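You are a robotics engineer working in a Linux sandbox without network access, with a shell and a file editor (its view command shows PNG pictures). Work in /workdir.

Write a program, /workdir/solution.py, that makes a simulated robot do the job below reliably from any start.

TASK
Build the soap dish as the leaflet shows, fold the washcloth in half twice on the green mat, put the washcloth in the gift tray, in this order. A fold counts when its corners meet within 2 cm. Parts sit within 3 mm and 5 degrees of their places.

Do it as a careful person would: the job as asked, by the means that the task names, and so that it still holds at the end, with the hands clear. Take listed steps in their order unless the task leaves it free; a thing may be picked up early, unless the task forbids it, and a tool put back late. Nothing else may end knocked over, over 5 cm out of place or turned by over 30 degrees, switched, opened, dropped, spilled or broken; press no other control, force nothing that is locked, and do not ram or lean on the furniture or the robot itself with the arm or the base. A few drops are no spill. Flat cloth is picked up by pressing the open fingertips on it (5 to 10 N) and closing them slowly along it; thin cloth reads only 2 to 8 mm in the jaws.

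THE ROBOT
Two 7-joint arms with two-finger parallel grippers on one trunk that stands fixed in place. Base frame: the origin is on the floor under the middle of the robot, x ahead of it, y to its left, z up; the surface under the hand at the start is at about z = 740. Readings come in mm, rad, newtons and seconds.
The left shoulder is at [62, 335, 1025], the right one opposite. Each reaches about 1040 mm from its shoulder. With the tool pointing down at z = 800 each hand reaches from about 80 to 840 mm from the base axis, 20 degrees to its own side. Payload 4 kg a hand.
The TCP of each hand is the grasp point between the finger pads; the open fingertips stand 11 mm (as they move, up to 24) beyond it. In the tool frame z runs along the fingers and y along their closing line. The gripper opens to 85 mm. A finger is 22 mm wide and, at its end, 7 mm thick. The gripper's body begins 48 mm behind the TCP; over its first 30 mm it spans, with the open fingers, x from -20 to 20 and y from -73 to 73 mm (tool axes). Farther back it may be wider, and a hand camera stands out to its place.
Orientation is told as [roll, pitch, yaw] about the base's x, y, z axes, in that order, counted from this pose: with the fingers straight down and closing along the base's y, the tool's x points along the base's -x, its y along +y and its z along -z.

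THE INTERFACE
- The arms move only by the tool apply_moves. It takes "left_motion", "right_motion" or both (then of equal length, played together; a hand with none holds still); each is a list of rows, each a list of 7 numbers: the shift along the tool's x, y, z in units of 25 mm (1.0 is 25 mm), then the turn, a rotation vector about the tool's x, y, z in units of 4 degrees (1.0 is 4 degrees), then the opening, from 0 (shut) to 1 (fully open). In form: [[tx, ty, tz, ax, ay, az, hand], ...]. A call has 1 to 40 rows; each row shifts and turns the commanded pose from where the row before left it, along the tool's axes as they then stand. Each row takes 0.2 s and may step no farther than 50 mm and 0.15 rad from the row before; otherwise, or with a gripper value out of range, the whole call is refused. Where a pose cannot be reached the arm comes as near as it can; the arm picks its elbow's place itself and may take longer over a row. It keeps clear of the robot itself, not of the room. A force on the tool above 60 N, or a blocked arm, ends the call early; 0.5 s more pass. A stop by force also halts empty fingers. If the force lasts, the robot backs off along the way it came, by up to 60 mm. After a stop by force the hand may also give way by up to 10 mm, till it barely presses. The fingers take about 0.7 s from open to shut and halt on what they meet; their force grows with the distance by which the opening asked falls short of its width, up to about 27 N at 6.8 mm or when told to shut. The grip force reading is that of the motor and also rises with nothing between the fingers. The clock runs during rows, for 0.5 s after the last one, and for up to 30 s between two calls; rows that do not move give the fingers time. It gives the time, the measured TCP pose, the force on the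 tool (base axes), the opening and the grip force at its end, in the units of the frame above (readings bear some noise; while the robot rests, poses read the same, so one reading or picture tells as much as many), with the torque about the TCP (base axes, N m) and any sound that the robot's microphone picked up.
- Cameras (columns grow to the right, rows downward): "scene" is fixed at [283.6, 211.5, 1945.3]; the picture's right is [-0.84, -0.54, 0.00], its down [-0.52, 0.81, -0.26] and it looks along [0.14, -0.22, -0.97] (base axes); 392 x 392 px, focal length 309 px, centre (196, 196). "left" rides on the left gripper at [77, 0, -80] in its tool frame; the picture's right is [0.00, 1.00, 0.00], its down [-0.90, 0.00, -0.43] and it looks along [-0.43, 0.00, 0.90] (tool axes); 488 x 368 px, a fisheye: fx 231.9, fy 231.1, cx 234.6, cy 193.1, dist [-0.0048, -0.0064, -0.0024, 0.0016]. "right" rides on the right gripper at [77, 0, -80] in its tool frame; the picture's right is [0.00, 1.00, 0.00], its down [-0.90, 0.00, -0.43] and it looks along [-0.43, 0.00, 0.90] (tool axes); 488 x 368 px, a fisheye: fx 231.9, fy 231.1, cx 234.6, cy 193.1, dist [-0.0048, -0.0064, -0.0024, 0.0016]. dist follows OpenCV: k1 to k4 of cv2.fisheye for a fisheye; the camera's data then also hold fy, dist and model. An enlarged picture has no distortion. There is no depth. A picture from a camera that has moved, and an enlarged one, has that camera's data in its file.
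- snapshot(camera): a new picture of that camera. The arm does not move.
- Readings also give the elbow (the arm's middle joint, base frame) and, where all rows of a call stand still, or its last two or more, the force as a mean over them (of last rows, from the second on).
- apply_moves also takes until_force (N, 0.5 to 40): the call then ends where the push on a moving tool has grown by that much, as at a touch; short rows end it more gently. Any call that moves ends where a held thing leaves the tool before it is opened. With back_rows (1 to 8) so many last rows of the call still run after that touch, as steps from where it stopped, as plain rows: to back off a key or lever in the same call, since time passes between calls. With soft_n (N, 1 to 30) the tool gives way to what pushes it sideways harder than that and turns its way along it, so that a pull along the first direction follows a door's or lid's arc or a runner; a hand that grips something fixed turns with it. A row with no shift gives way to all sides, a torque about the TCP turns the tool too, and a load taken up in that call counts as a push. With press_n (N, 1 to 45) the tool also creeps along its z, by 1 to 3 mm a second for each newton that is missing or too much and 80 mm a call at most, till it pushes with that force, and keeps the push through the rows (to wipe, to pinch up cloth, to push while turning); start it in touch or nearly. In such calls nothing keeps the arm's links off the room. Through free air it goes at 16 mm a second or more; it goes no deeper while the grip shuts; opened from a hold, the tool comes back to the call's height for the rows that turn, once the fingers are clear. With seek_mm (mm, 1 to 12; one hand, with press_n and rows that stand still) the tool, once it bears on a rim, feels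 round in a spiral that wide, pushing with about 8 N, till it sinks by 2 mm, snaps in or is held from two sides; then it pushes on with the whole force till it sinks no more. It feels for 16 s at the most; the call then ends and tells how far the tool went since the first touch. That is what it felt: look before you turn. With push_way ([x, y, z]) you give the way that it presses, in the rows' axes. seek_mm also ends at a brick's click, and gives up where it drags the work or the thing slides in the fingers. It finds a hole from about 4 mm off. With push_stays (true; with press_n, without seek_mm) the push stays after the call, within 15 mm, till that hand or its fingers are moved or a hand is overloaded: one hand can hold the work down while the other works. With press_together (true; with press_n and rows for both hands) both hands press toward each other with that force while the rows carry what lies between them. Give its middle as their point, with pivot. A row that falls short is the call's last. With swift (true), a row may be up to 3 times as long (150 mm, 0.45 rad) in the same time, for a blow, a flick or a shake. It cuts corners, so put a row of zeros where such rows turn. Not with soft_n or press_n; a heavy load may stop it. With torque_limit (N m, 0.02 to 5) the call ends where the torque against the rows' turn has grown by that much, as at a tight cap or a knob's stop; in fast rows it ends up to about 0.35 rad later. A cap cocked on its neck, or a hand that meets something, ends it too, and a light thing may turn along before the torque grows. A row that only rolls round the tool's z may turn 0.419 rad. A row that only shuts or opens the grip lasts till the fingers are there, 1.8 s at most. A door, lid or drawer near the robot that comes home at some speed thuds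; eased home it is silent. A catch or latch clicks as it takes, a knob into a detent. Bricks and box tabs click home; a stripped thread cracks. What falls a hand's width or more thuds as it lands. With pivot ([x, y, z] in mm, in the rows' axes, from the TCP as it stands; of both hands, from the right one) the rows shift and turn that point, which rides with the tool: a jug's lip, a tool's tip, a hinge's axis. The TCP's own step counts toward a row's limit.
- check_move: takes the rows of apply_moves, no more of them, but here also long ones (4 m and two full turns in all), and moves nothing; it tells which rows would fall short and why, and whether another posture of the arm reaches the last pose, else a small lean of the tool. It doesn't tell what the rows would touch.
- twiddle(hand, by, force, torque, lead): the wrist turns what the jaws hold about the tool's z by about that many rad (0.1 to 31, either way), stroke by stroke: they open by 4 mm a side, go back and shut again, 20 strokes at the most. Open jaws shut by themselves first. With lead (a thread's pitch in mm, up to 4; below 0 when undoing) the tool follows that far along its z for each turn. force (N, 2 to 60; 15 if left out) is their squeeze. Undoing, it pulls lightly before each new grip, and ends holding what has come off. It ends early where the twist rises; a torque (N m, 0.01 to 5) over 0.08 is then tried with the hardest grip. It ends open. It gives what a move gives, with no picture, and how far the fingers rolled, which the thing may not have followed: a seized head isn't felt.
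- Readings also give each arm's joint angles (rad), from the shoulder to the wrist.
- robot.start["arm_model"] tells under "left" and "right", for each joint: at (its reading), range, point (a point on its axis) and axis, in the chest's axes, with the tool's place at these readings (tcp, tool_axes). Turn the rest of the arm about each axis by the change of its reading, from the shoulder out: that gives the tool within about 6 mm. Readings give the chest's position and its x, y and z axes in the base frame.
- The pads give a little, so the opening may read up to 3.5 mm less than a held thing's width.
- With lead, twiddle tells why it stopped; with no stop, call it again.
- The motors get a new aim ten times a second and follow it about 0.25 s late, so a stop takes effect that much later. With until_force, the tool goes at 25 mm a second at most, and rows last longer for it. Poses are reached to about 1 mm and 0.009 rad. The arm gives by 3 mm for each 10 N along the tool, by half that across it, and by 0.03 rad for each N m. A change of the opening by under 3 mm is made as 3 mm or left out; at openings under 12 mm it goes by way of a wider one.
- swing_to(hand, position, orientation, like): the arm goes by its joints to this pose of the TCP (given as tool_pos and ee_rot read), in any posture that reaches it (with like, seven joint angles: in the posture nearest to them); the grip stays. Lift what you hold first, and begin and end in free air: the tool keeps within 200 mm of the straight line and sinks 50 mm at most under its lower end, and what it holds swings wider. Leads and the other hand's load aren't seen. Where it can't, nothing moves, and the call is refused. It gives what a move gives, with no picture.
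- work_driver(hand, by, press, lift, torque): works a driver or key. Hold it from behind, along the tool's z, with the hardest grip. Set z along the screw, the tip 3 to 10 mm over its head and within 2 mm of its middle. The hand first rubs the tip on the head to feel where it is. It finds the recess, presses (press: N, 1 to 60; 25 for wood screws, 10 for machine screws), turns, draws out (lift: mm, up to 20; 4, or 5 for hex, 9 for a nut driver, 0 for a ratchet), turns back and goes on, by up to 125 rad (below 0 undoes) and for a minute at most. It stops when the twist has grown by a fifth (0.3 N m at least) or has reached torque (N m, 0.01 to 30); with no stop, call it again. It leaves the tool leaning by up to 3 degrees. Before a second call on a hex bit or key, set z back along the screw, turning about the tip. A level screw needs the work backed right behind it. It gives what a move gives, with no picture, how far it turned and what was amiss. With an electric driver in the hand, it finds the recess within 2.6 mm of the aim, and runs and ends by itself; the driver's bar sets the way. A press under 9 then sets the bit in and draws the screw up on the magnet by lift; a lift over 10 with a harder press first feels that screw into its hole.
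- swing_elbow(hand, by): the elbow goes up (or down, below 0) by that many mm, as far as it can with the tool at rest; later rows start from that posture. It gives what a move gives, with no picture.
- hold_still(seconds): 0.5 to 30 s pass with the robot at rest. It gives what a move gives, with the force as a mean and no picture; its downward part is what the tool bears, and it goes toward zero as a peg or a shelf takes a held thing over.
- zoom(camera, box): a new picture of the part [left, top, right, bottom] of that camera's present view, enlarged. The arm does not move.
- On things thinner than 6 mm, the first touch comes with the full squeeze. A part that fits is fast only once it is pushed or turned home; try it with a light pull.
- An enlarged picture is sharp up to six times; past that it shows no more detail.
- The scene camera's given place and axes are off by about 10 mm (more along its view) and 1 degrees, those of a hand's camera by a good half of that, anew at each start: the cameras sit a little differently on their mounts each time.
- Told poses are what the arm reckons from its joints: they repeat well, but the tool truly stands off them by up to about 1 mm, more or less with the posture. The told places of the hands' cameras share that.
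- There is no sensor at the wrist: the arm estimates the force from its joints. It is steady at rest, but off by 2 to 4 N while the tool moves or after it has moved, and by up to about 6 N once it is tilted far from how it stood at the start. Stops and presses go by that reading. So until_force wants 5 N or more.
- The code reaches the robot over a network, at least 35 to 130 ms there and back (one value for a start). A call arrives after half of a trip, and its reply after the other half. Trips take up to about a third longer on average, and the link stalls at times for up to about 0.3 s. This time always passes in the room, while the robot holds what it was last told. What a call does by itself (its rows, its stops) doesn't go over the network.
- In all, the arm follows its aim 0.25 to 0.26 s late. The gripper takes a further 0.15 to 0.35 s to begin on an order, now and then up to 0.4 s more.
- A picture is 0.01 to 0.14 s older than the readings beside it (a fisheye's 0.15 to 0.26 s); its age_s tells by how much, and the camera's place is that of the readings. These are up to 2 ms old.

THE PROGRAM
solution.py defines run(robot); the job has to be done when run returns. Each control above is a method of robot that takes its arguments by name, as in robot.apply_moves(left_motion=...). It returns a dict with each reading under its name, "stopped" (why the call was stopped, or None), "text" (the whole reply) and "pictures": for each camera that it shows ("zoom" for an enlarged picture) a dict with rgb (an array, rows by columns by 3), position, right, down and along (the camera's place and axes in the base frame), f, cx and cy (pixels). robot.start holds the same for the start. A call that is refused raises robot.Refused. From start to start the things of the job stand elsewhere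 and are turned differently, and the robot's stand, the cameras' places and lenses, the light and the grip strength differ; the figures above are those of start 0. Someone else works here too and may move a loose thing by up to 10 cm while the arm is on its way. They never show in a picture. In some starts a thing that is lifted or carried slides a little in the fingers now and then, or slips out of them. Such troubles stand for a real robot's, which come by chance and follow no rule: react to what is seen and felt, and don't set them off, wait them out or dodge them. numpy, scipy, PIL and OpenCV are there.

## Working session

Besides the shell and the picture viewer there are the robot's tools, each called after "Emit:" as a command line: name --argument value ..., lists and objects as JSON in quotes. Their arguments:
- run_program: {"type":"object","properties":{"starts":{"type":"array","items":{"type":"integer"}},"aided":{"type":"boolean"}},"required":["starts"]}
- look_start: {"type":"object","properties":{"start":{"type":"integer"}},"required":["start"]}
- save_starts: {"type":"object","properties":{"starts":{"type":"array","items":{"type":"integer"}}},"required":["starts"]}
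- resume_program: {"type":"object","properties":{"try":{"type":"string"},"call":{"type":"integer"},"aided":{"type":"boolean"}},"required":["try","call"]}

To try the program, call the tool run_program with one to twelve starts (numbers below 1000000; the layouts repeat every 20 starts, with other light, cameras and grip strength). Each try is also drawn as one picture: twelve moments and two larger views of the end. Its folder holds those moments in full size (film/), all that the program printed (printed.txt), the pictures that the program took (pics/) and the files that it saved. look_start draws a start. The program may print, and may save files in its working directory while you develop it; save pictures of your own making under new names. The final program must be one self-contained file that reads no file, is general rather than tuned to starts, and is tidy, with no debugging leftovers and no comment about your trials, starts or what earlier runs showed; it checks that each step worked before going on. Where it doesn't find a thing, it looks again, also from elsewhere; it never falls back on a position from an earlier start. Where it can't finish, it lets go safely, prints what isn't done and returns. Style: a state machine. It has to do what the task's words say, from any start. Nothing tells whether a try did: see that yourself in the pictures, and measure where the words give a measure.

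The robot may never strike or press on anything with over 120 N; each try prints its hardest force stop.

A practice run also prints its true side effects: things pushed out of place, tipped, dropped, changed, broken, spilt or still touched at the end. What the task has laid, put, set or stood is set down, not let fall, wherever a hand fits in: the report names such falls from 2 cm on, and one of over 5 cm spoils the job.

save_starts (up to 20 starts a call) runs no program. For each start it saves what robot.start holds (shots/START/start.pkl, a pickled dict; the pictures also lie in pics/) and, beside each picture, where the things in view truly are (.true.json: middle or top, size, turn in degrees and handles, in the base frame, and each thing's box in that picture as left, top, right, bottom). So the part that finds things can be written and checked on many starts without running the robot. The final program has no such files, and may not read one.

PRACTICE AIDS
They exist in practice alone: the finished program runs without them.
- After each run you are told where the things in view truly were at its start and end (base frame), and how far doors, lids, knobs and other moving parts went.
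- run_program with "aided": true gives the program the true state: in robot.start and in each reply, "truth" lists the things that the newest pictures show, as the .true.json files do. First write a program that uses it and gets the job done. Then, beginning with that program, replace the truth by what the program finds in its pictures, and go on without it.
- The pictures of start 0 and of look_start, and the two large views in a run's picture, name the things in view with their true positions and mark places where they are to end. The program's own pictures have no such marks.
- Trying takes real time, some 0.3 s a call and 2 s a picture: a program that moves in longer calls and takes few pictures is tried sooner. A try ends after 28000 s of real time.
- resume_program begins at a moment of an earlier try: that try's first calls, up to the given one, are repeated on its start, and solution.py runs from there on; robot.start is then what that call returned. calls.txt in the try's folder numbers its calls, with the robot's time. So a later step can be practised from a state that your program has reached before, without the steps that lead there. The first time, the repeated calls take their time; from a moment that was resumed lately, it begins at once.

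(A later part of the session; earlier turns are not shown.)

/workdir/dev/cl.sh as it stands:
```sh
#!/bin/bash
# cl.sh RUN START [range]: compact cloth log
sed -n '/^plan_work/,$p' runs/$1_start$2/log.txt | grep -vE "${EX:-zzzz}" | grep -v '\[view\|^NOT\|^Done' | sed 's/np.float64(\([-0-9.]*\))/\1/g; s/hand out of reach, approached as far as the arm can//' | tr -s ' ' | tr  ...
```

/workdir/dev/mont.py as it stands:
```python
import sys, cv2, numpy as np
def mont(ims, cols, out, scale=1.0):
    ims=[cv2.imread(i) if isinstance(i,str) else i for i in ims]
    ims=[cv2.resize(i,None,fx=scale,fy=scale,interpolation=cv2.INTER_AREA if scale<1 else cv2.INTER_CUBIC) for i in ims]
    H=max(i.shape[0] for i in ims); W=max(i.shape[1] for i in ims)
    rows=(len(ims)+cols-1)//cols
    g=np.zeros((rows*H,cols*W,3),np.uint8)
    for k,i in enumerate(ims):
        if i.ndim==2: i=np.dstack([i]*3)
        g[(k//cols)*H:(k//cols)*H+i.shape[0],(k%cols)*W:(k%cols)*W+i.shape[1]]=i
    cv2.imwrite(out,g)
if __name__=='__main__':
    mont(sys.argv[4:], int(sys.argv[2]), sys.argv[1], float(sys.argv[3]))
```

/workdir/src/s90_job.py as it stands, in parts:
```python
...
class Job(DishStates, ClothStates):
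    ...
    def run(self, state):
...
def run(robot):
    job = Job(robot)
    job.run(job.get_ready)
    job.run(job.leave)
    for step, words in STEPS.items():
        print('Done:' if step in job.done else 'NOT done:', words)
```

Emit:
run_program --starts '[0,1,2,3,6,7,8,9]' --aided true

```text
start 0: the program ran to its end; ended at 1458 s after 640 calls; force stops 0; side effects: none; picture: runs/038_start0/film.png
truly, at the start (base frame, mm): soap dish frame middle [432.0, -258.0, 748.0], turned -102.0 degrees; wooden slat middle [583.0, -214.0, 754.0], turned -177.0 degrees; wooden slat middle [585.0, -252.0, 754.0], turned -177.0 degrees; wooden slat middle [587.0, -290.0, 754.0], turned -177.0 degrees; wooden slat middle [589.0, -328.0, 754.0], turned -177.0 degrees; wooden slat middle [591.0, -366.0, 754.0], turned -177.0 degrees; wooden slat middle [592.0, -404.0, 754.0], turned -177.0 degrees; violet soap bar middle [681.0, -305.0, 757.0], turned -87.0 degrees; washcloth middle [547.0, 248.0, 758.0], its own corners [[599.0, 202.0, 743.0], [500.0, 245.0, 743.0], [451.0, 346.0, 752.0], [683.0, 275.0, 745.0]], 44% lying open; green mat top [734.0, -80.0, 740.0], turned 90.0 degrees; gift tray top [634.0, -307.0, 745.0], turned -87.0 degrees; gift tray middle [634.0, -307.0, 752.0], turned -87.0 degrees; wing nut middle [661.0, -650.0, 758.0], turned -180.0 degrees
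truly, at the end (base frame, mm): soap dish frame middle [433.0, -256.0, 748.0], turned -102.0 degrees; wooden slat middle [447.0, -192.0, 759.0], turned 168.0 degrees; wooden slat middle [436.0, -243.0, 759.0], turned 168.0 degrees; wooden slat middle [420.0, -319.0, 759.0], turned 169.0 degrees; wooden slat middle [425.0, -294.0, 759.0], turned 168.0 degrees; wooden slat middle [441.0, -217.0, 759.0], turned 168.0 degrees; wooden slat middle [430.0, -268.0, 759.0], turned 168.0 degrees; violet soap bar middle [433.0, -255.0, 780.0], turned 79.0 degrees; washcloth middle [510.0, 33.0, 752.0], its own corners [[499.0, 12.0, 743.0], [488.0, 173.0, 750.0], [387.0, 78.0, 747.0], [536.0, -109.0, 743.0]], 53% lying open; green mat top [734.0, -80.0, 740.0], turned 90.0 degrees; gift tray top [634.0, -307.0, 745.0], turned -87.0 degrees; gift tray middle [634.0, -307.0, 752.0], turned -87.0 degrees
Stopped: too many tries at find cloth
RESULT ['dish'] {'pick_part': 7, 'set_slat': 6, 'find_clot': 41, 'open_out': 32, 'fold': 6, 'shake_out': 15} 1458  |[-5  2  6] [-5 -7 21] |spread 40/39 |[-9  5 -2] [-22  14   1] |[-8 -3  6] [ -5 -14  22] |spread 27/16 |spread 94/94 |[ 14 -20   0] [  1  10 -13

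start 1: the program ran to its end; ended at 927 s after 456 calls; force stops 0; side effects: none; picture: runs/038_start1/film.png
truly, at the start (base frame, mm): soap dish frame middle [333.0, -227.0, 748.0], turned -94.0 degrees; wooden slat middle [530.0, -197.0, 754.0], turned 168.0 degrees; wooden slat middle [522.0, -235.0, 754.0], turned 168.0 degrees; wooden slat middle [515.0, -272.0, 754.0], turned 168.0 degrees; wooden slat middle [507.0, -309.0, 754.0], turned 168.0 degrees; wooden slat middle [500.0, -346.0, 754.0], turned 168.0 degrees; wooden slat middle [492.0, -384.0, 754.0], turned 168.0 degrees; violet soap bar middle [602.0, -309.0, 757.0], turned -102.0 degrees; washcloth middle [467.0, 223.0, 758.0], its own corners [[523.0, 183.0, 743.0], [420.0, 212.0, 743.0], [359.0, 307.0, 748.0], [596.0, 271.0, 744.0]], 44% lying open; green mat top [634.0, -80.0, 740.0], turned 90.0 degrees; gift tray top [556.0, -300.0, 745.0], turned -102.0 degrees; gift tray middle [556.0, -300.0, 752.0], turned -102.0 degrees; leaflet middle [845.0, -6.0, 873.0], turned -86.0 degrees; wing nut middle [561.0, -650.0, 758.0], turned -180.0 degrees; short wall middle [709.0, -650.0, 773.0], turned -180.0 degrees
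truly, at the end (base frame, mm): soap dish frame middle [333.0, -232.0, 748.0], turned -94.0 degrees; wooden slat middle [328.0, -297.0, 759.0], turned 176.0 degrees; wooden slat middle [336.0, -193.0, 759.0], turned 176.0 degrees; wooden slat middle [338.0, -167.0, 759.0], turned 176.0 degrees; wooden slat middle [334.0, -219.0, 759.0], turned 176.0 degrees; wooden slat middle [330.0, -271.0, 759.0], turned 176.0 degrees; wooden slat middle [332.0, -245.0, 759.0], turned 176.0 degrees; violet soap bar middle [333.0, -231.0, 780.0], turned -94.0 degrees; washcloth middle [552.0, -265.0, 757.0], its own corners [[598.0, -336.0, 748.0], [598.0, -331.0, 771.0], [597.0, -347.0, 764.0], [595.0, -338.0, 756.0]], 27% lying open; green mat top [634.0, -80.0, 740.0], turned 90.0 degrees; gift tray top [556.0, -300.0, 745.0], turned -102.0 degrees; gift tray middle [556.0, -300.0, 752.0], turned -102.0 degrees; wing nut middle [561.0, -650.0, 758.0], turned -180.0 degrees; wing nut middle [561.0, -700.0, 758.0], turned -180.0 degrees
RESULT ['dish', 'folds', 'tray'] {'pick_part': 7, 'set_slat': 6, 'find_clot': 25, 'open_out': 10, 'fold': 7, 'check_tra': 4, 'pack': 3, 'shake_out': 5} 927  |[-4 -7  4] [ -2 -20  15] |spread 30/14 |spread 28/18 |[-11   1  12] [-4  5  9] |spread 26/21 |spread 24/18 |[14 -8  6] [ 18 -14  16] |[  9  -7 -12] [-5 10 -4] |spread 33/19 |spread 24/16

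start 2: the program ran to its end; ended at 1082 s after 512 calls; force stops 0; side effects: none; picture: runs/038_start2/film.png
truly, at the start (base frame, mm): soap dish frame middle [411.0, -317.0, 748.0], turned -86.0 degrees; wooden slat middle [729.0, -369.0, 754.0], turned 88.0 degrees; wooden slat middle [691.0, -368.0, 754.0], turned 88.0 degrees; wooden slat middle [653.0, -366.0, 754.0], turned 88.0 degrees; wooden slat middle [615.0, -365.0, 754.0], turned 88.0 degrees; wooden slat middle [577.0, -364.0, 754.0], turned 88.0 degrees; wooden slat middle [539.0, -363.0, 754.0], turned 88.0 degrees; violet soap bar middle [631.0, -459.0, 757.0], turned 178.0 degrees; washcloth middle [625.0, 111.0, 760.0], its own corners [[663.0, 51.0, 743.0], [581.0, 118.0, 743.0], [564.0, 231.0, 749.0], [749.0, 118.0, 745.0]], 41% lying open; green mat top [734.0, -180.0, 740.0], turned 90.0 degrees; gift tray top [632.0, -412.0, 745.0], turned 178.0 degrees; gift tray middle [632.0, -412.0, 752.0], turned 178.0 degrees; wing nut middle [661.0, -750.0, 758.0], turned -180.0 degrees
truly, at the end (base frame, mm): soap dish frame middle [410.0, -313.0, 748.0], turned -86.0 degrees; wooden slat middle [405.0, -248.0, 759.0], turned -176.0 degrees; wooden slat middle [411.0, -326.0, 759.0], turned -176.0 degrees; wooden slat middle [415.0, -378.0, 759.0], turned -175.0 degrees; wooden slat middle [413.0, -352.0, 759.0], turned -176.0 degrees; wooden slat middle [407.0, -274.0, 759.0], turned -176.0 degrees; wooden slat middle [410.0, -300.0, 759.0], turned -176.0 degrees; violet soap bar middle [410.0, -314.0, 780.0], turned 94.0 degrees; washcloth middle [606.0, -392.0, 757.0], its own corners [[662.0, -467.0, 767.0], [660.0, -449.0, 773.0], [665.0, -452.0, 750.0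], [663.0, -457.0, 756.0]], 27% lying open; green mat top [734.0, -180.0, 740.0], turned 90.0 degrees; gift tray top [632.0, -412.0, 745.0], turned 178.0 degrees; gift tray middle [632.0, -412.0, 752.0], turned 178.0 degrees
RESULT ['dish', 'folds', 'tray'] {'pick_part': 8, 'set_slat': 6, 'find_clot': 28, 'open_out': 14, 'fold': 8, 'shake_out': 6, 'check_tra': 4, 'pack': 3} 1082  |[-6  3  5] [-11  -7  22] |spread 40/37 |[ 21 -10  14] [16 -6  1] |spread 37/30 |spread 76/76 |[ 15 -10  18] [13 -4  4] |spread 30/20 |spread 53/51 |[  2 -10   4] [  7  -7 -15 |spread 33/18 |spread 24/18

start 3: the program ran to its end; ended at 622 s after 332 calls; force stops 0; side effects: none; picture: runs/038_start3/film.png
truly, at the start (base frame, mm): soap dish frame middle [434.0, -207.0, 748.0], turned -100.0 degrees; wooden slat middle [574.0, -157.0, 754.0], turned 178.0 degrees; wooden slat middle [573.0, -195.0, 754.0], turned 178.0 degrees; wooden slat middle [572.0, -233.0, 754.0], turned 178.0 degrees; wooden slat middle [571.0, -271.0, 754.0], turned 178.0 degrees; wooden slat middle [570.0, -309.0, 754.0], turned 178.0 degrees; wooden slat middle [569.0, -347.0, 754.0], turned 178.0 degrees; violet soap bar middle [664.0, -255.0, 757.0], turned -92.0 degrees; washcloth middle [597.0, 313.0, 760.0], its own corners [[641.0, 257.0, 743.0], [552.0, 315.0, 743.0], [521.0, 425.0, 749.0], [722.0, 326.0, 745.0]], 41% lying open; green mat top [734.0, -30.0, 740.0], turned 90.0 degrees; gift tray top [617.0, -253.0, 745.0], turned -92.0 degrees; gift tray middle [617.0, -253.0, 752.0], turned -92.0 degrees; leaflet middle [903.0, 24.0, 873.0], turned -82.0 degrees
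truly, at the end (base frame, mm): soap dish frame middle [434.0, -209.0, 748.0], turned -99.0 degrees; wooden slat middle [444.0, -145.0, 759.0], turned 171.0 degrees; wooden slat middle [436.0, -196.0, 759.0], turned 171.0 degrees; wooden slat middle [432.0, -222.0, 759.0], turned 171.0 degrees; wooden slat middle [440.0, -171.0, 759.0], turned 171.0 degrees; wooden slat middle [427.0, -248.0, 759.0], turned 171.0 degrees; wooden slat middle [423.0, -273.0, 759.0], turned 171.0 degrees; violet soap bar middle [435.0, -209.0, 780.0], turned -99.0 degrees; washcloth middle [600.0, -224.0, 757.0], its own corners [[656.0, -279.0, 774.0], [665.0, -287.0, 763.0], [665.0, -285.0, 754.0], [668.0, -269.0, 751.0]], 27% lying open; green mat top [734.0, -30.0, 740.0], turned 90.0 degrees; gift tray top [618.0, -254.0, 745.0], turned -92.0 degrees; gift tray middle [618.0, -254.0, 752.0], turned -92.0 degrees
RESULT ['dish', 'folds', 'tray'] {'pick_part': 7, 'set_slat': 7, 'find_clot': 16, 'open_out': 6, 'fold': 4, 'check_tra': 3, 'pack': 2, 'shake_out': 3} 622  |[ -9 -11   3] [  2 -14  18 |spread 27/20 |spread 24/20 |[ -8  13 -18] [ -9 -11   9 |spread 31/18 |spread 28/18

start 6: the program ran to its end; ended at 675 s after 361 calls; force stops 0; side effects: none; picture: runs/038_start6/film.png
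truly, at the start (base frame, mm): soap dish frame middle [440.0, -342.0, 748.0], turned -93.0 degrees; wooden slat middle [583.0, -227.0, 754.0], turned -167.0 degrees; wooden slat middle [592.0, -264.0, 754.0], turned -167.0 degrees; wooden slat middle [600.0, -301.0, 754.0], turned -167.0 degrees; wooden slat middle [608.0, -338.0, 754.0], turned -167.0 degrees; wooden slat middle [617.0, -376.0, 754.0], turned -167.0 degrees; wooden slat middle [625.0, -413.0, 754.0], turned -167.0 degrees; violet soap bar middle [695.0, -299.0, 757.0], turned -77.0 degrees; washcloth middle [556.0, 181.0, 759.0], its own corners [[615.0, 139.0, 743.0], [512.0, 170.0, 743.0], [454.0, 273.0, 747.0], [681.0, 227.0, 745.0]], 44% lying open; green mat top [734.0, -130.0, 740.0], turned 90.0 degrees; gift tray top [649.0, -310.0, 745.0], turned -77.0 degrees; gift tray middle [649.0, -310.0, 752.0], turned -77.0 degrees
truly, at the end (base frame, mm): soap dish frame middle [441.0, -339.0, 748.0], turned -92.0 degrees; wooden slat middle [441.0, -325.0, 759.0], turned 178.0 degrees; wooden slat middle [440.0, -352.0, 759.0], turned 178.0 degrees; wooden slat middle [439.0, -378.0, 759.0], turned 177.0 degrees; wooden slat middle [438.0, -403.0, 759.0], turned 177.0 degrees; wooden slat middle [442.0, -300.0, 759.0], turned 178.0 degrees; wooden slat middle [444.0, -274.0, 759.0], turned 177.0 degrees; violet soap bar middle [441.0, -337.0, 780.0], turned 88.0 degrees; washcloth middle [631.0, -281.0, 757.0], its own corners [[699.0, -331.0, 749.0], [699.0, -324.0, 774.0], [703.0, -338.0, 768.0], [698.0, -335.0, 755.0]], 28% lying open; green mat top [734.0, -130.0, 740.0], turned 90.0 degrees; gift tray top [649.0, -310.0, 745.0], turned -77.0 degrees; gift tray middle [649.0, -310.0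, 752.0], turned -77.0 degrees
RESULT ['dish', 'folds', 'tray'] {'pick_part': 7, 'set_slat': 6, 'find_clot': 18, 'open_out': 8, 'fold': 5, 'check_tra': 4, 'pack': 3, 'shake_out': 2} 675  |[-6 -8  6] [  7 -13  16] |spread 25/19 |spread 22/17 |spread 25/21 |[17 -5  8] [ 15 -16  19] |[  8  -3 -11] [-1  5 -6] |spread 32/16 |spread 26/15

start 7: the program ran to its end; ended at 977 s after 464 calls; force stops 0; side effects: none; picture: runs/038_start7/film.png
truly, at the start (base frame, mm): soap dish frame middle [381.0, -215.0, 748.0], turned 58.0 degrees; wooden slat middle [648.0, -299.0, 754.0], turned -4.0 degrees; wooden slat middle [650.0, -261.0, 754.0], turned -4.0 degrees; wooden slat middle [653.0, -223.0, 754.0], turned -4.0 degrees; wooden slat middle [656.0, -185.0, 754.0], turned -4.0 degrees; wooden slat middle [659.0, -147.0, 754.0], turned -4.0 degrees; wooden slat middle [661.0, -109.0, 754.0], turned -4.0 degrees; violet soap bar middle [562.0, -197.0, 757.0], turned 86.0 degrees; washcloth middle [552.0, 328.0, 760.0], its own corners [[601.0, 277.0, 743.0], [506.0, 330.0, 743.0], [472.0, 438.0, 748.0], [681.0, 342.0, 745.0]], 41% lying open; green mat top [684.0, 20.0, 740.0], turned 90.0 degrees; gift tray top [609.0, -201.0, 745.0], turned 86.0 degrees; gift tray middle [609.0, -201.0, 752.0], turned 86.0 degrees
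truly, at the end (base frame, mm): soap dish frame middle [381.0, -214.0, 748.0], turned 58.0 degrees; wooden slat middle [360.0, -248.0, 759.0], turned -32.0 degrees; wooden slat middle [374.0, -225.0, 759.0], turned -32.0 degrees; wooden slat middle [401.0, -181.0, 759.0], turned -32.0 degrees; wooden slat middle [415.0, -159.0, 759.0], turned -32.0 degrees; wooden slat middle [387.0, -203.0, 759.0], turned -32.0 degrees; wooden slat middle [346.0, -270.0, 759.0], turned -32.0 degrees; violet soap bar middle [381.0, -213.0, 780.0], turned 58.0 degrees; washcloth middle [599.0, -169.0, 757.0], its own corners [[653.0, -242.0, 760.0], [655.0, -236.0, 755.0], [656.0, -234.0, 749.0], [646.0, -228.0, 768.0]], 27% lying open; green mat top [684.0, 20.0, 740.0], turned 90.0 degrees; gift tray top [609.0, -201.0, 745.0], turned 86.0 degrees; wing nut middle [611.0, -550.0, 758.0], turned -180.0 degrees; wing nut middle [611.0, -600.0, 758.0], turned -180.0 degrees; gift tray middle [609.0, -201.0, 752.0], turned 86.0 degrees; wing nut middle [611.0, -650.0, 758.0], turned -180.0 degrees
RESULT ['dish', 'folds', 'tray'] {'pick_part': 7, 'set_slat': 6, 'find_clot': 26, 'open_out': 12, 'fold': 6, 'check_tra': 4, 'pack': 3, 'shake_out': 7} 977  |[-6 -3  4] [ -7 -11  22] |spread 31/31 |spread 28/27 |[ -6  -1 -16] [-13   8  -9 |spread 31/27 |spread 48/47 |[ 13 -13   5] [-5  4  8] |spread 28/20 |spread 22/16

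start 8: the program ran to its end; ended at 1286 s after 599 calls; force stops 0; side effects: none; picture: runs/038_start8/film.png
truly, at the start (base frame, mm): soap dish frame middle [332.0, -294.0, 748.0], turned -84.0 degrees; wooden slat middle [485.0, -311.0, 754.0], turned 179.0 degrees; wooden slat middle [485.0, -349.0, 754.0], turned 179.0 degrees; wooden slat middle [485.0, -387.0, 754.0], turned 179.0 degrees; wooden slat middle [484.0, -425.0, 754.0], turned 179.0 degrees; wooden slat middle [484.0, -463.0, 754.0], turned 179.0 degrees; wooden slat middle [483.0, -501.0, 754.0], turned 179.0 degrees; violet soap bar middle [577.0, -407.0, 757.0], turned -91.0 degrees; washcloth middle [505.0, 182.0, 759.0], its own corners [[553.0, 131.0, 743.0], [456.0, 179.0, 743.0], [421.0, 283.0, 749.0], [627.0, 209.0, 745.0]], 42% lying open; green mat top [634.0, -180.0, 740.0], turned 90.0 degrees; gift tray top [530.0, -407.0, 745.0], turned -91.0 degrees; gift tray middle [530.0, -407.0, 752.0], turned -91.0 degrees; wing nut middle [561.0, -750.0, 758.0], turned 180.0 degrees; wing nut middle [561.0, -800.0, 758.0], turned 180.0 degrees; short wall middle [709.0, -750.0, 773.0], turned 180.0 degrees; wing nut middle [561.0, -850.0, 758.0], turned 180.0 degrees
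truly, at the end (base frame, mm): soap dish frame middle [332.0, -299.0, 748.0], turned -84.0 degrees; wooden slat middle [338.0, -363.0, 759.0], turned -174.0 degrees; wooden slat middle [336.0, -337.0, 759.0], turned -174.0 degrees; wooden slat middle [334.0, -312.0, 759.0], turned -174.0 degrees; wooden slat middle [331.0, -286.0, 759.0], turned -174.0 degrees; wooden slat middle [329.0, -260.0, 759.0], turned -174.0 degrees; wooden slat middle [326.0, -234.0, 759.0], turned -174.0 degrees; violet soap bar middle [333.0, -297.0, 780.0], turned 96.0 degrees; washcloth middle [518.0, -375.0, 757.0], its own corners [[574.0, -427.0, 773.0], [577.0, -444.0, 770.0], [579.0, -440.0, 759.0], [571.0, -438.0, 751.0]], 27% lying open; green mat top [634.0, -180.0, 740.0], turned 90.0 degrees; gift tray top [530.0, -407.0, 745.0], turned -91.0 degrees; gift tray middle [530.0, -407.0, 752.0], turned -91.0 degrees
RESULT ['dish', 'folds', 'tray'] {'pick_part': 7, 'set_slat': 6, 'find_clot': 38, 'open_out': 26, 'fold': 6, 'check_tra': 4, 'pack': 3, 'shake_out': 10} 1286  |[ 1 -7  5] [  4 -11  17] |spread 26/18 |spread 21/17 |[13 -5  7] [ 18 -13  17] |spread 31/24 |spread 57/55 |[-9 14 -3] [9 1 9] |spread 28/17 |spread 25/17

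start 9: the program ran to its end; ended at 1305 s after 628 calls; force stops 0; side effects: none; picture: runs/038_start9/film.png
truly, at the start (base frame, mm): soap dish frame middle [384.0, -295.0, 748.0], turned -105.0 degrees; wooden slat middle [542.0, -210.0, 754.0], turned -179.0 degrees; wooden slat middle [542.0, -248.0, 754.0], turned -179.0 degrees; wooden slat middle [543.0, -286.0, 754.0], turned -179.0 degrees; wooden slat middle [544.0, -324.0, 754.0], turned -179.0 degrees; wooden slat middle [544.0, -362.0, 754.0], turned -179.0 degrees; wooden slat middle [545.0, -400.0, 754.0], turned -179.0 degrees; violet soap bar middle [636.0, -304.0, 757.0], turned -89.0 degrees; washcloth middle [515.0, 217.0, 761.0], its own corners [[556.0, 159.0, 743.0], [473.0, 228.0, 743.0], [458.0, 340.0, 750.0], [638.0, 212.0, 745.0]], 40% lying open; green mat top [684.0, -80.0, 740.0], turned 90.0 degrees; gift tray top [589.0, -304.0, 745.0], turned -89.0 degrees; gift tray middle [589.0, -304.0, 752.0], turned -89.0 degrees; wing nut middle [611.0, -650.0, 758.0], turned -180.0 degrees; leaflet middle [831.0, -76.0, 873.0], turned -93.0 degrees; wing nut middle [611.0, -700.0, 758.0], turned -180.0 degrees; short wall middle [759.0, -650.0, 773.0], turned -180.0 degrees
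truly, at the end (base frame, mm): soap dish frame middle [385.0, -292.0, 748.0], turned -106.0 degrees; wooden slat middle [375.0, -329.0, 759.0], turned 164.0 degrees; wooden slat middle [403.0, -229.0, 759.0], turned 165.0 degrees; wooden slat middle [368.0, -355.0, 759.0], turned 164.0 degrees; wooden slat middle [396.0, -254.0, 759.0], turned 164.0 degrees; wooden slat middle [382.0, -304.0, 759.0], turned 164.0 degrees; wooden slat middle [389.0, -279.0, 759.0], turned 164.0 degrees; violet soap bar middle [386.0, -292.0, 780.0], turned -105.0 degrees; washcloth middle [468.0, 55.0, 750.0], its own corners [[440.0, 3.0, 743.0], [499.0, -116.0, 745.0], [573.0, 129.0, 743.0], [442.0, 224.0, 743.0]], 53% lying open; green mat top [684.0, -80.0, 740.0], turned 90.0 degrees; gift tray top [589.0, -305.0, 745.0], turned -89.0 degrees; gift tray middle [589.0, -305.0, 752.0], turned -89.0 degrees; wing nut middle [611.0, -650.0, 758.0], turned -180.0 degrees
Stopped: too many tries at find cloth
RESULT ['dish'] {'pick_part': 8, 'set_slat': 6, 'set_soap': 2, 'find_clot': 41, 'open_out': 24, 'fold': 10, 'shake_out': 6, 'check_tra': 3, 'pack': 3} 1305  |[ -9 -10   6] [  3 -15  17 |[ -9 -10   6] [ 9 -5 16] |spread 31/21 |[ 14 -10  15] [ -9   0 -15 |[  0  19 -14] [ 6 -4 18] |spread 33/15 |spread 32/17 |spread 73/72 |[-10   4 -14] [ 23 -12   9 |spread 34/30 |spread 62/60 |[-26  14 -10] [ 11 -11  13 |spread 34/32
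```

```bash
cd /workdir; for s in 3 6; do EX='touch|agrees|pinch|open \[|down|lies|hanging|laid|work' bash dev/cl.sh 038 $s | cut -c1-330; done
```

```text
F 203.2| cloth 0 None [609. 335.] area 0.396 [169. 169. 143. 190.] 25.0| TRUE open 0.41 sides [106 114 224 106]|open_out 205.9| edge 0.71 0 -1.09 [ -31. -315.]
F 219.1| cloth 0 None [554. 86.] area 0.560 [194. 220. 135. 263.] 20.2| TRUE open 0.56 sides [129 143 264 111]|open_out 222.1| edge 0.93 0 0.03 [-11. -24.]| lifted [4.4 4.4]
F 257.1| cloth 0 0 [517. 54.] area 1.012 [266. 267. 266. 267.] 3.7| TRUE open 1.0 sides [265 265 263 265]|fold 260.9| lifted [4.4 3.3]
F 284.6| cloth 1 1 [584. 56.] area 0.514 [136. 272. 129. 272.] 5.2| TRUE open 0.52 [ -9 -11 3] [ 2 -14 18]|fold 288.4| lifted [7.0]
F 308.9| cloth 2 2 [582. -10.] area 0.254 [130. 127. 133. 142.] 8.3| TRUE open 0.28 spread 27/20 [[1 -4 8] [-3 -9 15] [-8 7 25] [9 7 4]]|check_tray 310.9| in tray 180.0|pack 313.8| turn 0.03 [639.99 -77.39 771.93 -0.3 -0. 3.86]| lifted [8.1]| hang [8.1]| tray now [array([0. 1.])]
F 340.9| cloth 2 None [ 601. -221.] area 0.261 [131. 132. 134. 144.] 6.3| TRUE open 0.28 spread 24/20 [[2 -6 14] [-1 -9 22] [-6 4 30] [5 10 9]]|shake_out 344.3| lifted [3.7]
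F 371.9| cloth 0 None [518. -5.] area 0.281 [117. 186. 98. 197.] 17.5| TRUE open 0.29 sides [89 114 102 126]|open_out 375.0| edge 0.28 3 -0.76 [-41. 102.]| lifted [6.3 4.4]
F 409.1| cloth 0 None [493. 62.] area 0.368 [121. 319. 132. 176.] 40.1| TRUE open 0.38 sides [224 188 205 216]|open_out 412.9| edge 0.19 0 0.73 [117. 78.]
F 421.2| cloth 0 None [561. 108.] area 0.390 [135. 336. 114. 194.] 33.5| TRUE open 0.4 sides [230 185 201 221]|open_out 423.6| edge 0.29 0 -1.45 [ 101. -111.]
F 433.3| cloth 0 None [576. 26.] area 0.399 [125. 319. 95. 233.] 39.3| TRUE open 0.41 sides [248 120 135 246]|shake_out 436.9| !! stopped in row 4 (left hand): the held thing left the tool; the commanded pose is now the measured one| lifted [0.0]
F 454.8| cloth 0 None [576. 32.] area 0.419 [129. 330. 93. 246.] 38.5| TRUE open 0.43 sides [246 130 144 243]|shake_out 456.8| lifted [4.1]
F 485.8| cloth 0 None [515. 79.] area 0.640 [212. 257. 150. 273.] 29.3| TRUE open 0.63 sides [148 182 142 263]|open_out 488.4| edge 0.84 0 0.42 [38. 33.]| lifted [4.4 4.4]
F 518.3| cloth 0 0 [513. 65.] area 1.017 [267. 269. 266. 267.] 2.9| TRUE open 1.0 sides [263 265 266 265]|fold 522.1| lifted [4.4 3.7]
F 546.3| cloth 1 1 [578. 64.] area 0.513 [135. 273. 128. 274.] 5.8| TRUE open 0.53 [ -8 13 -18] [ -9 -11 9]|fold 550.1| !! strained {'left': array([-2.9  -1.  -5.4  -0.01 -0.  0. ])}| lifted [7.0]| !! strained {'left': array([ 0.58 -1.23 2.98 0.  0.  0. ])}| !! strained {'left': array([-0.52 0.9  -2.36 -0.  -0.  -0. ])}| !! stra
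F 571.6| !! strained {'left': array([-0.1 -0.1 -0.1 0.  0.  0. ])}| cloth 2 2 [573. -0.] area 0.254 [127. 128. 136. 140.] 7.5| TRUE open 0.28 spread 31/18 [[-9 6 28] [1 -8 14] [0 -4 8] [9 6 3]]|check_tray 579.5| in tray 189.0|pack 582.3| turn 0.05 [630.29 -68.37 771.93 -0.3 -0. 3.85]| lifted [8.1]| hang [8.1]| tray now [array([1
F 609.7| cloth 2 2 [ 598. -223.] area 0.261 [132. 133. 135. 140.] 5.8| TRUE open 0.27 spread 28/18 [[-8 1 34] [2 -7 23] [2 -5 14] [4 11 11]]|check_tray 612.9| in tray -14.0|inspect_dish 614.5| frame [-0.1 0. 0.1] grade 1.00|inspect_soap 617.2| soap [ 1.2 0.53 -0.26 0. 0. -0. ] 0.9760989010989012|leave 617.2|RESULT ['dish' 'folds
F 197.1| cloth 0 None [564. 202.] area 0.442 [184. 146. 154. 230.] 43.2| TRUE open 0.44 sides [108 118 232 110]|open_out 199.6| edge 0.55 0 -1.36 [ 26. -221.]
F 209.1| cloth 0 None [544. 53.] area 0.561 [204. 210. 137. 259.] 24.8| TRUE open 0.56 sides [131 153 263 83]|open_out 212.4| edge 0.83 0 -0.17 [ 1. -37.]| lifted [4.3 4.3]
F 246.0| cloth 0 0 [514. 25.] area 1.012 [265. 267. 266. 268.] 5.3| TRUE open 1.0 sides [265 264 264 266]|fold 249.8| lifted [4.3 3.1]
F 273.3| cloth 1 1 [581. 26.] area 0.513 [136. 269. 129. 272.] 5.4| TRUE open 0.52 [-6 -8 6] [ 7 -13 16]|fold 277.0| !! strained {'left': array([-2.3 -0.8 -6.  0.  0.  0. ])}| lifted [7.4]| !! strained {'left': array([ 0.08 -0.19 2.78 0.  -0.  -0.01])}| !! strained {'left': array([-0.56 1.04 -1.86 -0.01 0.  0. ])}| !! strained {
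F 296.8| !! strained {'left': array([ 0.4 0.2 0.6 0.  -0.  0. ])}| cloth 2 2 [577. -41.] area 0.254 [128. 129. 134. 141.] 5.4| TRUE open 0.27 spread 25/19 [[2 -2 8] [-4 -10 14] [-8 7 22] [8 5 3]]|check_tray 305.1| in tray 222.0|pack 307.8| turn 0.33 [ 632.49 -110.36 771.93 -0.3 -0. 3.82]| lifted [7.0]
F 324.6| cloth 2 2 [577. -41.] area 0.254 [129. 130. 133. 141.] 6.1| TRUE open 0.27 spread 22/17 [[2 -3 11] [-2 -9 18] [-8 7 23] [8 4 7]]|check_tray 327.6| in tray 221.0|pack 330.2| turn 0.32 [ 631.93 -109.42 771.93 -0.3 -0. 3.83]| lifted [8.6]| hang [8.2]| tray now [array([-0. 0.])]
F 359.3| cloth 2 None [ 625. -277.] area 0.260 [129. 124. 139. 148.] 7.1| TRUE open 0.27 spread 25/21 [[3 -2 14] [0 -10 21] [-7 2 29] [4 10 8]]|shake_out 363.0| lifted [3.5]
F 388.1| cloth 0 None [527. -29.] area 0.236 [124. 145. 98. 158.] 18.3| TRUE open 0.23 sides [97 49 56 112]|open_out 391.1|shake_out 391.1| lifted [0.0]
F 406.8| cloth 0 None [524. -27.] area 0.250 [117. 150. 113. 155.] 18.6| TRUE open 0.25 sides [95 85 77 112]|open_out 409.5| edge 0.17 0 1.83 [41. 62.]
F 423.8| cloth 0 None [569. 17.] area 0.272 [100. 176. 126. 173.] 18.3| TRUE open 0.27 sides [98 117 105 125]|open_out 427.2| edge 0.33 0 0.45 [-8. 11.]| lifted [4.3 4.3]
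F 460.5| cloth 0 None [554. -8.] area 0.736 [249. 275. 279. 157.] 33.5| TRUE open 0.74 sides [253 263 222 153]|open_out 464.3| edge 0.88 3 -0.36 [-70. 87.]| lifted [4.3 8.2]
F 492.6| cloth 0 0 [533. 34.] area 1.021 [266. 270. 267. 267.] 2.9| TRUE open 1.0 sides [264 266 269 264]|fold 496.3| lifted [4.3 4.3]
F 519.2| cloth 1 None [607. 33.] area 0.527 [136. 275. 136. 268.] 9.8| TRUE open 0.53 [17 -5 8] [ 15 -16 19]|open_out 523.0| edge 0.48 3 -0.03 [-87. -1.]| lifted [6.2 11.7]
F 551.3| cloth 0 1 [462. 27.] area 0.532 [135. 273. 139. 270.] 6.3| TRUE open 0.51 sides [263 20 266 22]|open_out 555.1| edge 0.88 0 -0.02 [67. 2.]| !! stopped in row 5 (left hand): the held thing left the tool; the commanded pose is now the measured one| lifted [4.3 4.3]
F 582.3| cloth 0 0 [514. 33.] area 1.014 [266. 268. 267. 267.] 4.6| TRUE open 1.0 sides [263 264 265 263]|fold 586.0| lifted [5.1 4.3]
F 609.0| cloth 1 1 [580. 34.] area 0.501 [133. 269. 132. 261.] 2.9| TRUE open 0.52 [ 8 -3 -11] [-1 5 -6]|fold 612.7| lifted [11.7]
F 632.4| cloth 2 2 [579. -33.] area 0.251 [132. 130. 132. 136.] 4.7| TRUE open 0.27 spread 32/16 [[4 -5 3] [0 11 31] [-1 -5 22] [-3 -2 10]]|check_tray 634.2| in tray 227.0|pack 636.9| turn 0.29 [635.36 -99.07 771.93 -0.3 -0. 3.86]| lifted [8.6]| hang [8.2]| tray now [array([1. 0.])]
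F 664.8| cloth 2 2 [ 628. -279.] area 0.264 [134. 135. 136. 138.] 4.4| TRUE open 0.28 spread 26/15 [[-1 1 9] [-1 8 34] [3 -6 28] [-2 -3 15]]|check_tray 668.4| in tray -22.0|inspect_dish 669.9| frame [ 0.3 -0.1 0.2] grade 0.99|inspect_soap 672.7| soap [ 0.44 1.31 -0.27 0. 0. 0. ] 0.9618131868131868|leave 672.7|RESULT ['dish' 'fol
```

```bash
cd /workdir; for s in 0 1 2 3 6 7 8 9; do echo -n "$s: "; sed -n '/^plan_work/,$p' runs/038_start$s/log.txt | awk '/cloth 0 0/{f=1} f' | grep -E 'lifted|TRUE|cloth [12]|lies|touch' | head -12 | sed 's/np.float64(\([-0-9.]*\))/\1/g; s/TRUE open [0-9.]*/T/; s/area [0-9.]*//; s/\[[-0-9.]*, [-0-9.]*, [-0-9.]*\])/)/g; s/cloth \([12]\) \([0-9A-Za-z]*\) \[[^]]*\]/c\1\2/; s/lifted/L/' | grep -v 'T sides' | tr -s ' ' | tr -d ',' | tr '\n' '|'; echo; done
python3 - <<'E'
import re,subprocess
F=[]
for s in (0,2,7,3,6,8):
    L=[l for l in open(f'runs/038_start{s}/log.txt') if l.startswith('    cloth ')]
    i=next(k for k,l in enumerate(L) if l.split()[1]=='1')
    F+=[f'runs/038_start{s}/c{i+k}.png' for k in (0,1)]
subprocess.run(['python3','dev/mont.py','v/a.png','4','0.75']+F)
E
```

```text
0:  lies [-11. -4.] 0.0| touch [(0.7 ) (0.7 )]| L [4.0 4.3]|find_cloth 276.6| c11 [129. 271. 135. 267.] 4.1| T [-5 2 6] [-5 -7 21]| lies [-15. -1.] 0.02| touch [(1.9 )]| L [6.3]| c2None [131. 133. 131. 146.] 7.7| T spread 40/39 [[1 -5 9] [0 -13 15] [-6 26 21] [6 -8 3]]|
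1:  lies [-0. -6.] -0.06| touch [(1.0 ) (0.8 )]| L [4.7 4.7]|find_cloth 281.6| c11 [131. 266. 131. 268.] 3.8| T [-4 -7 4] [ -2 -20 15]| lies [-3. -2.] -0.05| touch [(1.9 )]| L [7.3]| c22 [133. 130. 131. 136.] 4.7| T spread 30/14 [[0 -4 7] [-2 -8 13] [-1 6 33] [3 4 3]]|
2:  lies [-7. -4.] -0.02| touch [(0.8 ) (1.0 )]| L [6.4 3.6]| c11 [131. 268. 132. 268.] 3.0| T [-6 3 5] [-11 -7 22]| lies [-12. -1.] 0.01| touch [(1.9 )]| L [7.2]| c2None [131. 131. 129. 146.] 5.8| T spread 40/37 [[4 -2 9] [-6 -15 13] [-7 22 29] [9 -5 4]]| touch [(10.3 ) (9.1 )]|
3:  lies [-5. -8.] -0.05| touch [(0.9 ) (0.8 )]| L [4.4 3.3]|find_cloth 284.6| c11 [136. 272. 129. 272.] 5.2| T [ -9 -11 3] [ 2 -14 18]| lies [-5. -7.] 0.0| touch [(2.1 )]| L [7.0]| c22 [130. 127. 133. 142.] 8.3| T spread 27/20 [[1 -4 8] [-3 -9 15] [-8 7 25] [9 7 4]]|
6:  lies [-8. -5.] -0.02| touch [(1.2 ) (0.8 )]| L [4.3 3.1]|find_cloth 273.3| c11 [136. 269. 129. 272.] 5.4| T [-6 -8 6] [ 7 -13 16]| lies [-8. -5.] 0.06| touch [(2.4 )]| L [7.4]|find_cloth 296.8| c22 [128. 129. 134. 141.] 5.4|
7:  lies [-9. -7.] -0.03| touch [(1.2 ) (0.6 )]| L [5.9 2.9]|find_cloth 276.2| c11 [131. 268. 132. 269.] 3.6| T [-6 -3 4] [ -7 -11 22]| lies [-13. -3.] -0.01| touch [(2.1 )]| L [7.7]|find_cloth 299.8| c22 [133. 132. 129. 142.] 7.6|
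8:  lies [-10. -4.] -0.01| touch [(1.1 ) (0.7 )]| L [4.3 3.3]|find_cloth 274.7| c11 [137. 270. 133. 264.] 4.0| T [ 1 -7 5] [ 4 -11 17]| lies [-10. -4.] 0.05| touch [(1.7 )]| L [12.9]|find_cloth 298.5| c22 [132. 131. 134. 138.] 5.6|
9:  lies [-6. -5.] -0.01| touch [(1.4 ) (1.3 )]| L [4.0 3.6]|find_cloth 290.3| c11 [136. 273. 131. 275.] 6.0| T [ -9 -10 6] [ 3 -15 17]| lies [-5. -6.] 0.05| touch [(2.2 )]| L [6.0]| c11 [137. 273. 131. 268.] 4.3| T [ -9 -10 6] [ 9 -5 16]|
```

View /workdir/v/a.png

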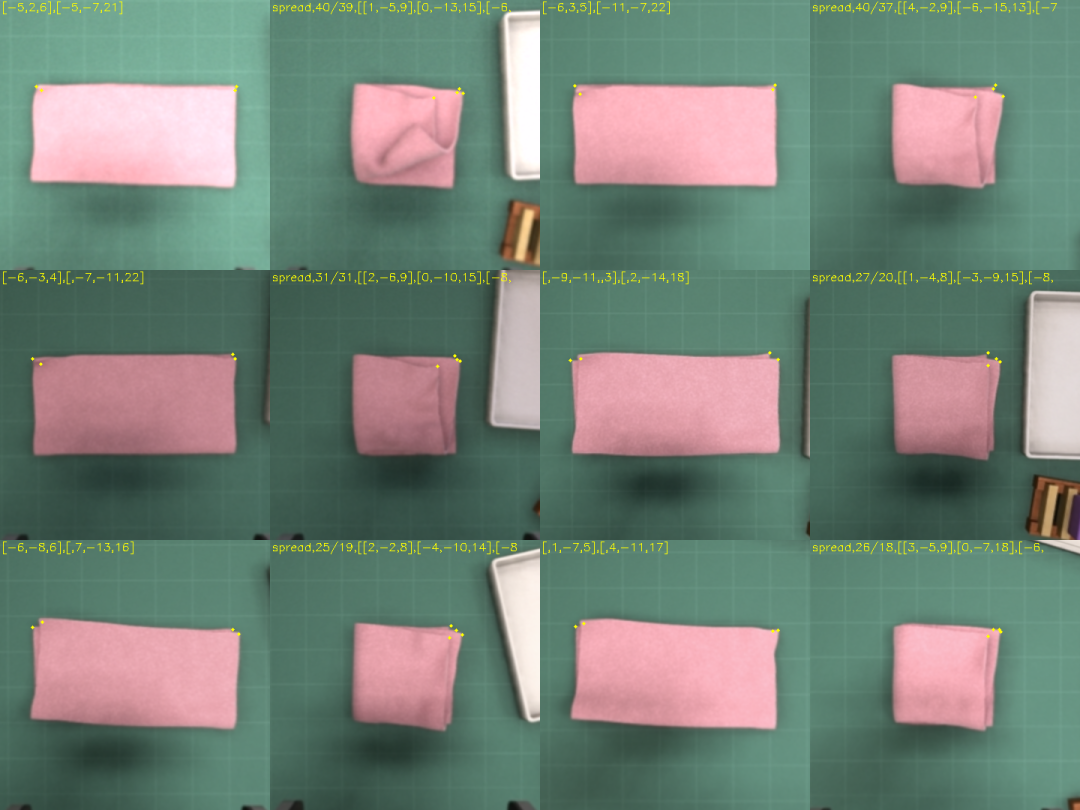

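```bash
cd /workdir; for s in 0 1 2 3 6 7 8 9; do echo -n "$s: "; sed -n '/^plan_work/,$p' runs/038_start$s/log.txt | awk '/cloth 0 0/{f=1} f' | grep -E 'pinch |pinched|down' | head -6 | sed 's/np.float64(\([-0-9.]*\))/\1/g' | tr -s ' ' | tr -d ',' | tr '\n' '|'; echo; done
python3 - <<'E'
import cv2,numpy as np
ims=[]
for s in (0,2,7,3):
    L=[l for l in open(f'runs/038_start{s}/log.txt') if l.startswith('    cloth ')]
    i=next(k for k,l in enumerate(L) if l.split()[1]=='1')
    im=cv2.imread(f'runs/038_start{s}/c{i+1}.png')[90:270,90:270].astype(np.float32)
    m=np.median(im[60:120,60:120],axis=(0,1)); im=np.clip((im/m-1)*2.2*150+150,0,255)
    ims.append(cv2.resize(im.astype(np.uint8),None,fx=1.7,fy=1.7,interpolation=cv2.INTER_CUBIC))
cv2.imwrite('v/a.png',np.hstack(ims))
E
```

```text
0:  pinch [(3.1 6.0 4.0) (2.6 8.0 5.3)]| pinched [4.0 4.3]| down [4.0 4.3]| pinch [(4.7 7.7 7.9)]| pinched [6.3]| down [5.9]|
1:  pinch [(3.1 7.8 5.2) (3.0 7.3 4.7)]| pinched [4.7 4.7]| down [4.7 4.4]| pinch [(4.1 8.4 8.1)]| pinched [7.3]| down [7.3]|
2:  pinch [(3.1 7.2 6.4) (3.0 6.7 4.4)]| pinched [6.4 3.6]| down [6.4 3.6]| pinch [(4.9 7.4 8.0)]| pinched [7.2]| down [7.2]|
3:  pinch [(3.2 7.4 4.4) (2.8 8.6 3.7)]| pinched [4.4 3.3]| down [4.4 3.3]| pinch [(3.6 8.0 8.5)]| pinched [7.0]| down [7.0]|
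6:  pinch [(3.5 6.3 4.3) (3.1 7.8 7.4)]| pinched [4.3 3.1]| down [4.3 3.1]| pinch [(3.9 8.3 8.6)]| pinched [7.4]| down [7.4]|
7:  pinch [(2.9 6.8 6.4) (2.9 6.3 6.4)]| pinched [5.9 2.9]| down [5.9 2.9]| pinch [(3.8 7.1 8.4)]| pinched [7.7]| down [7.7]|
8:  pinch [(2.7 6.7 4.3) (3.2 8.3 6.3)]| pinched [4.3 3.3]| down [4.3 3.3]| pinch [(2.7 7.0 13.2)]| pinched [12.9]| down [12.9]|
9:  pinch [(3.8 7.8 4.0) (2.9 7.6 4.0)]| pinched [4.0 3.6]| down [4.0 3.6]| pinch [(4.6 7.9 6.4)]| pinch [(5.4 6.6 7.6)]| pinched [6.8]|
```

View /workdir/v/a.png

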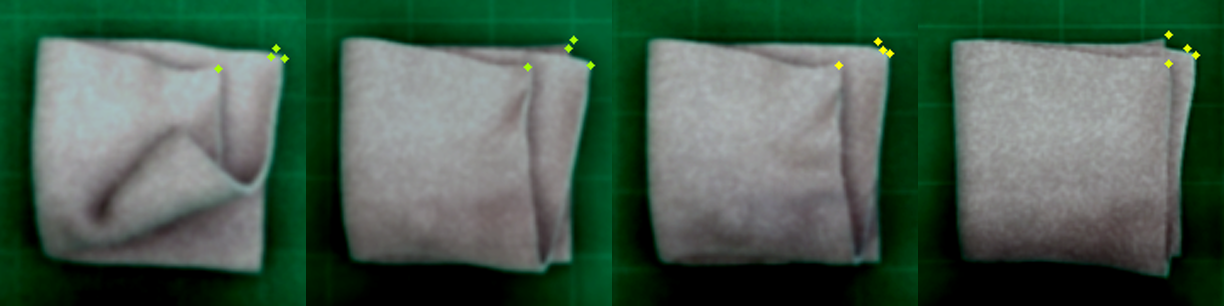

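```bash
cd /workdir; cat dev/off.py; ls runs/038_start0 | head -8; ls runs/038_start0/pics | tail -4; nproc
```

```text
import glob,pickle,json,sys,os
sys.path.insert(0,'/workdir/dev')
from mont import mont
exec(''.join(open(f).read() for f in sorted(glob.glob('/workdir/src/s*.py'))))
np.set_printoptions(precision=2,suppress=True,linewidth=200)
def overlay(view,items,k=2):
    im=cv2.resize(view.rgb[...,::-1].clip(0,255).astype(np.uint8),None,fx=k,fy=k,interpolation=cv2.INTER_CUBIC)
    for shape,place in items:
        p,_=shape.outline(view,place)
        for u in view.project(placed(p,place)): cv2.circle(im,(int((u[0]*k+(k-1)/2)*8),int((u[1]*k+(k-1)/2)*8)),8,(0,255,255),-1,cv2.LINE_AA,3)
    return im
def load(run,start):
    d=f'/workdir/runs/{run}_start{start}'
    files=sorted(glob.glob(d+'/pics/*_zoom.png'),key=lambda f:int(os.path.basename(f).split('_')[0])); meta=pickle.load(open(d+'/meta.pkl','rb'))
    def get(i):
        m=meta[i]; p=json.load(open(files[i][:-4]+'.json')); p['rgb']=cv2.imread(files[i])[...,::-1]
        v=View(p,m['mount'],m['gains'],m['tool'],m['width']); v.truth=[t for t in (m['truth'] or []) if 'centre' in t]; v.gains=m['gains']; v.all=m['truth']; v.file=files[i]; return v
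    get.n=len(meta); get.meta=meta
    return get
def dbg(v,shape,f,k=2,reach=1.2,im=None):
    if im is None: im=cv2.resize(v.rgb[...,::-1].clip(0,255).astype(np.uint8),None,fx=k,fy=k,interpolation=cv2.INTER_CUBIC)
    r=shape.edges(v,f,reach)
    if r is None: return im
    p,o,e,w,found=r
    for u,ee,ok in zip(v.project(placed(p,f)),e,found):
        cv2.circle(im,(int(u[0]*k),int(u[1]*k)),2,(0,255,255) if ok else (255,0,0),-1)
        if ok: cv2.circle(im,(int(ee[0]*k),int(ee[1]*k)),1,(0,0,255),-1)
    return im
def true_frame(v):
    fr=[t for t in v.truth if 'frame' in t['name']][0]; return pose(*fr['centre'][:2],MAT,math.radians(fr['yaw']))
c0.png
c1.png
c10.png
c11.png
c12.png
c13.png
c14.png
c15.png
686_zoom.json
686_zoom.png
696_zoom.json
696_zoom.png
2
```

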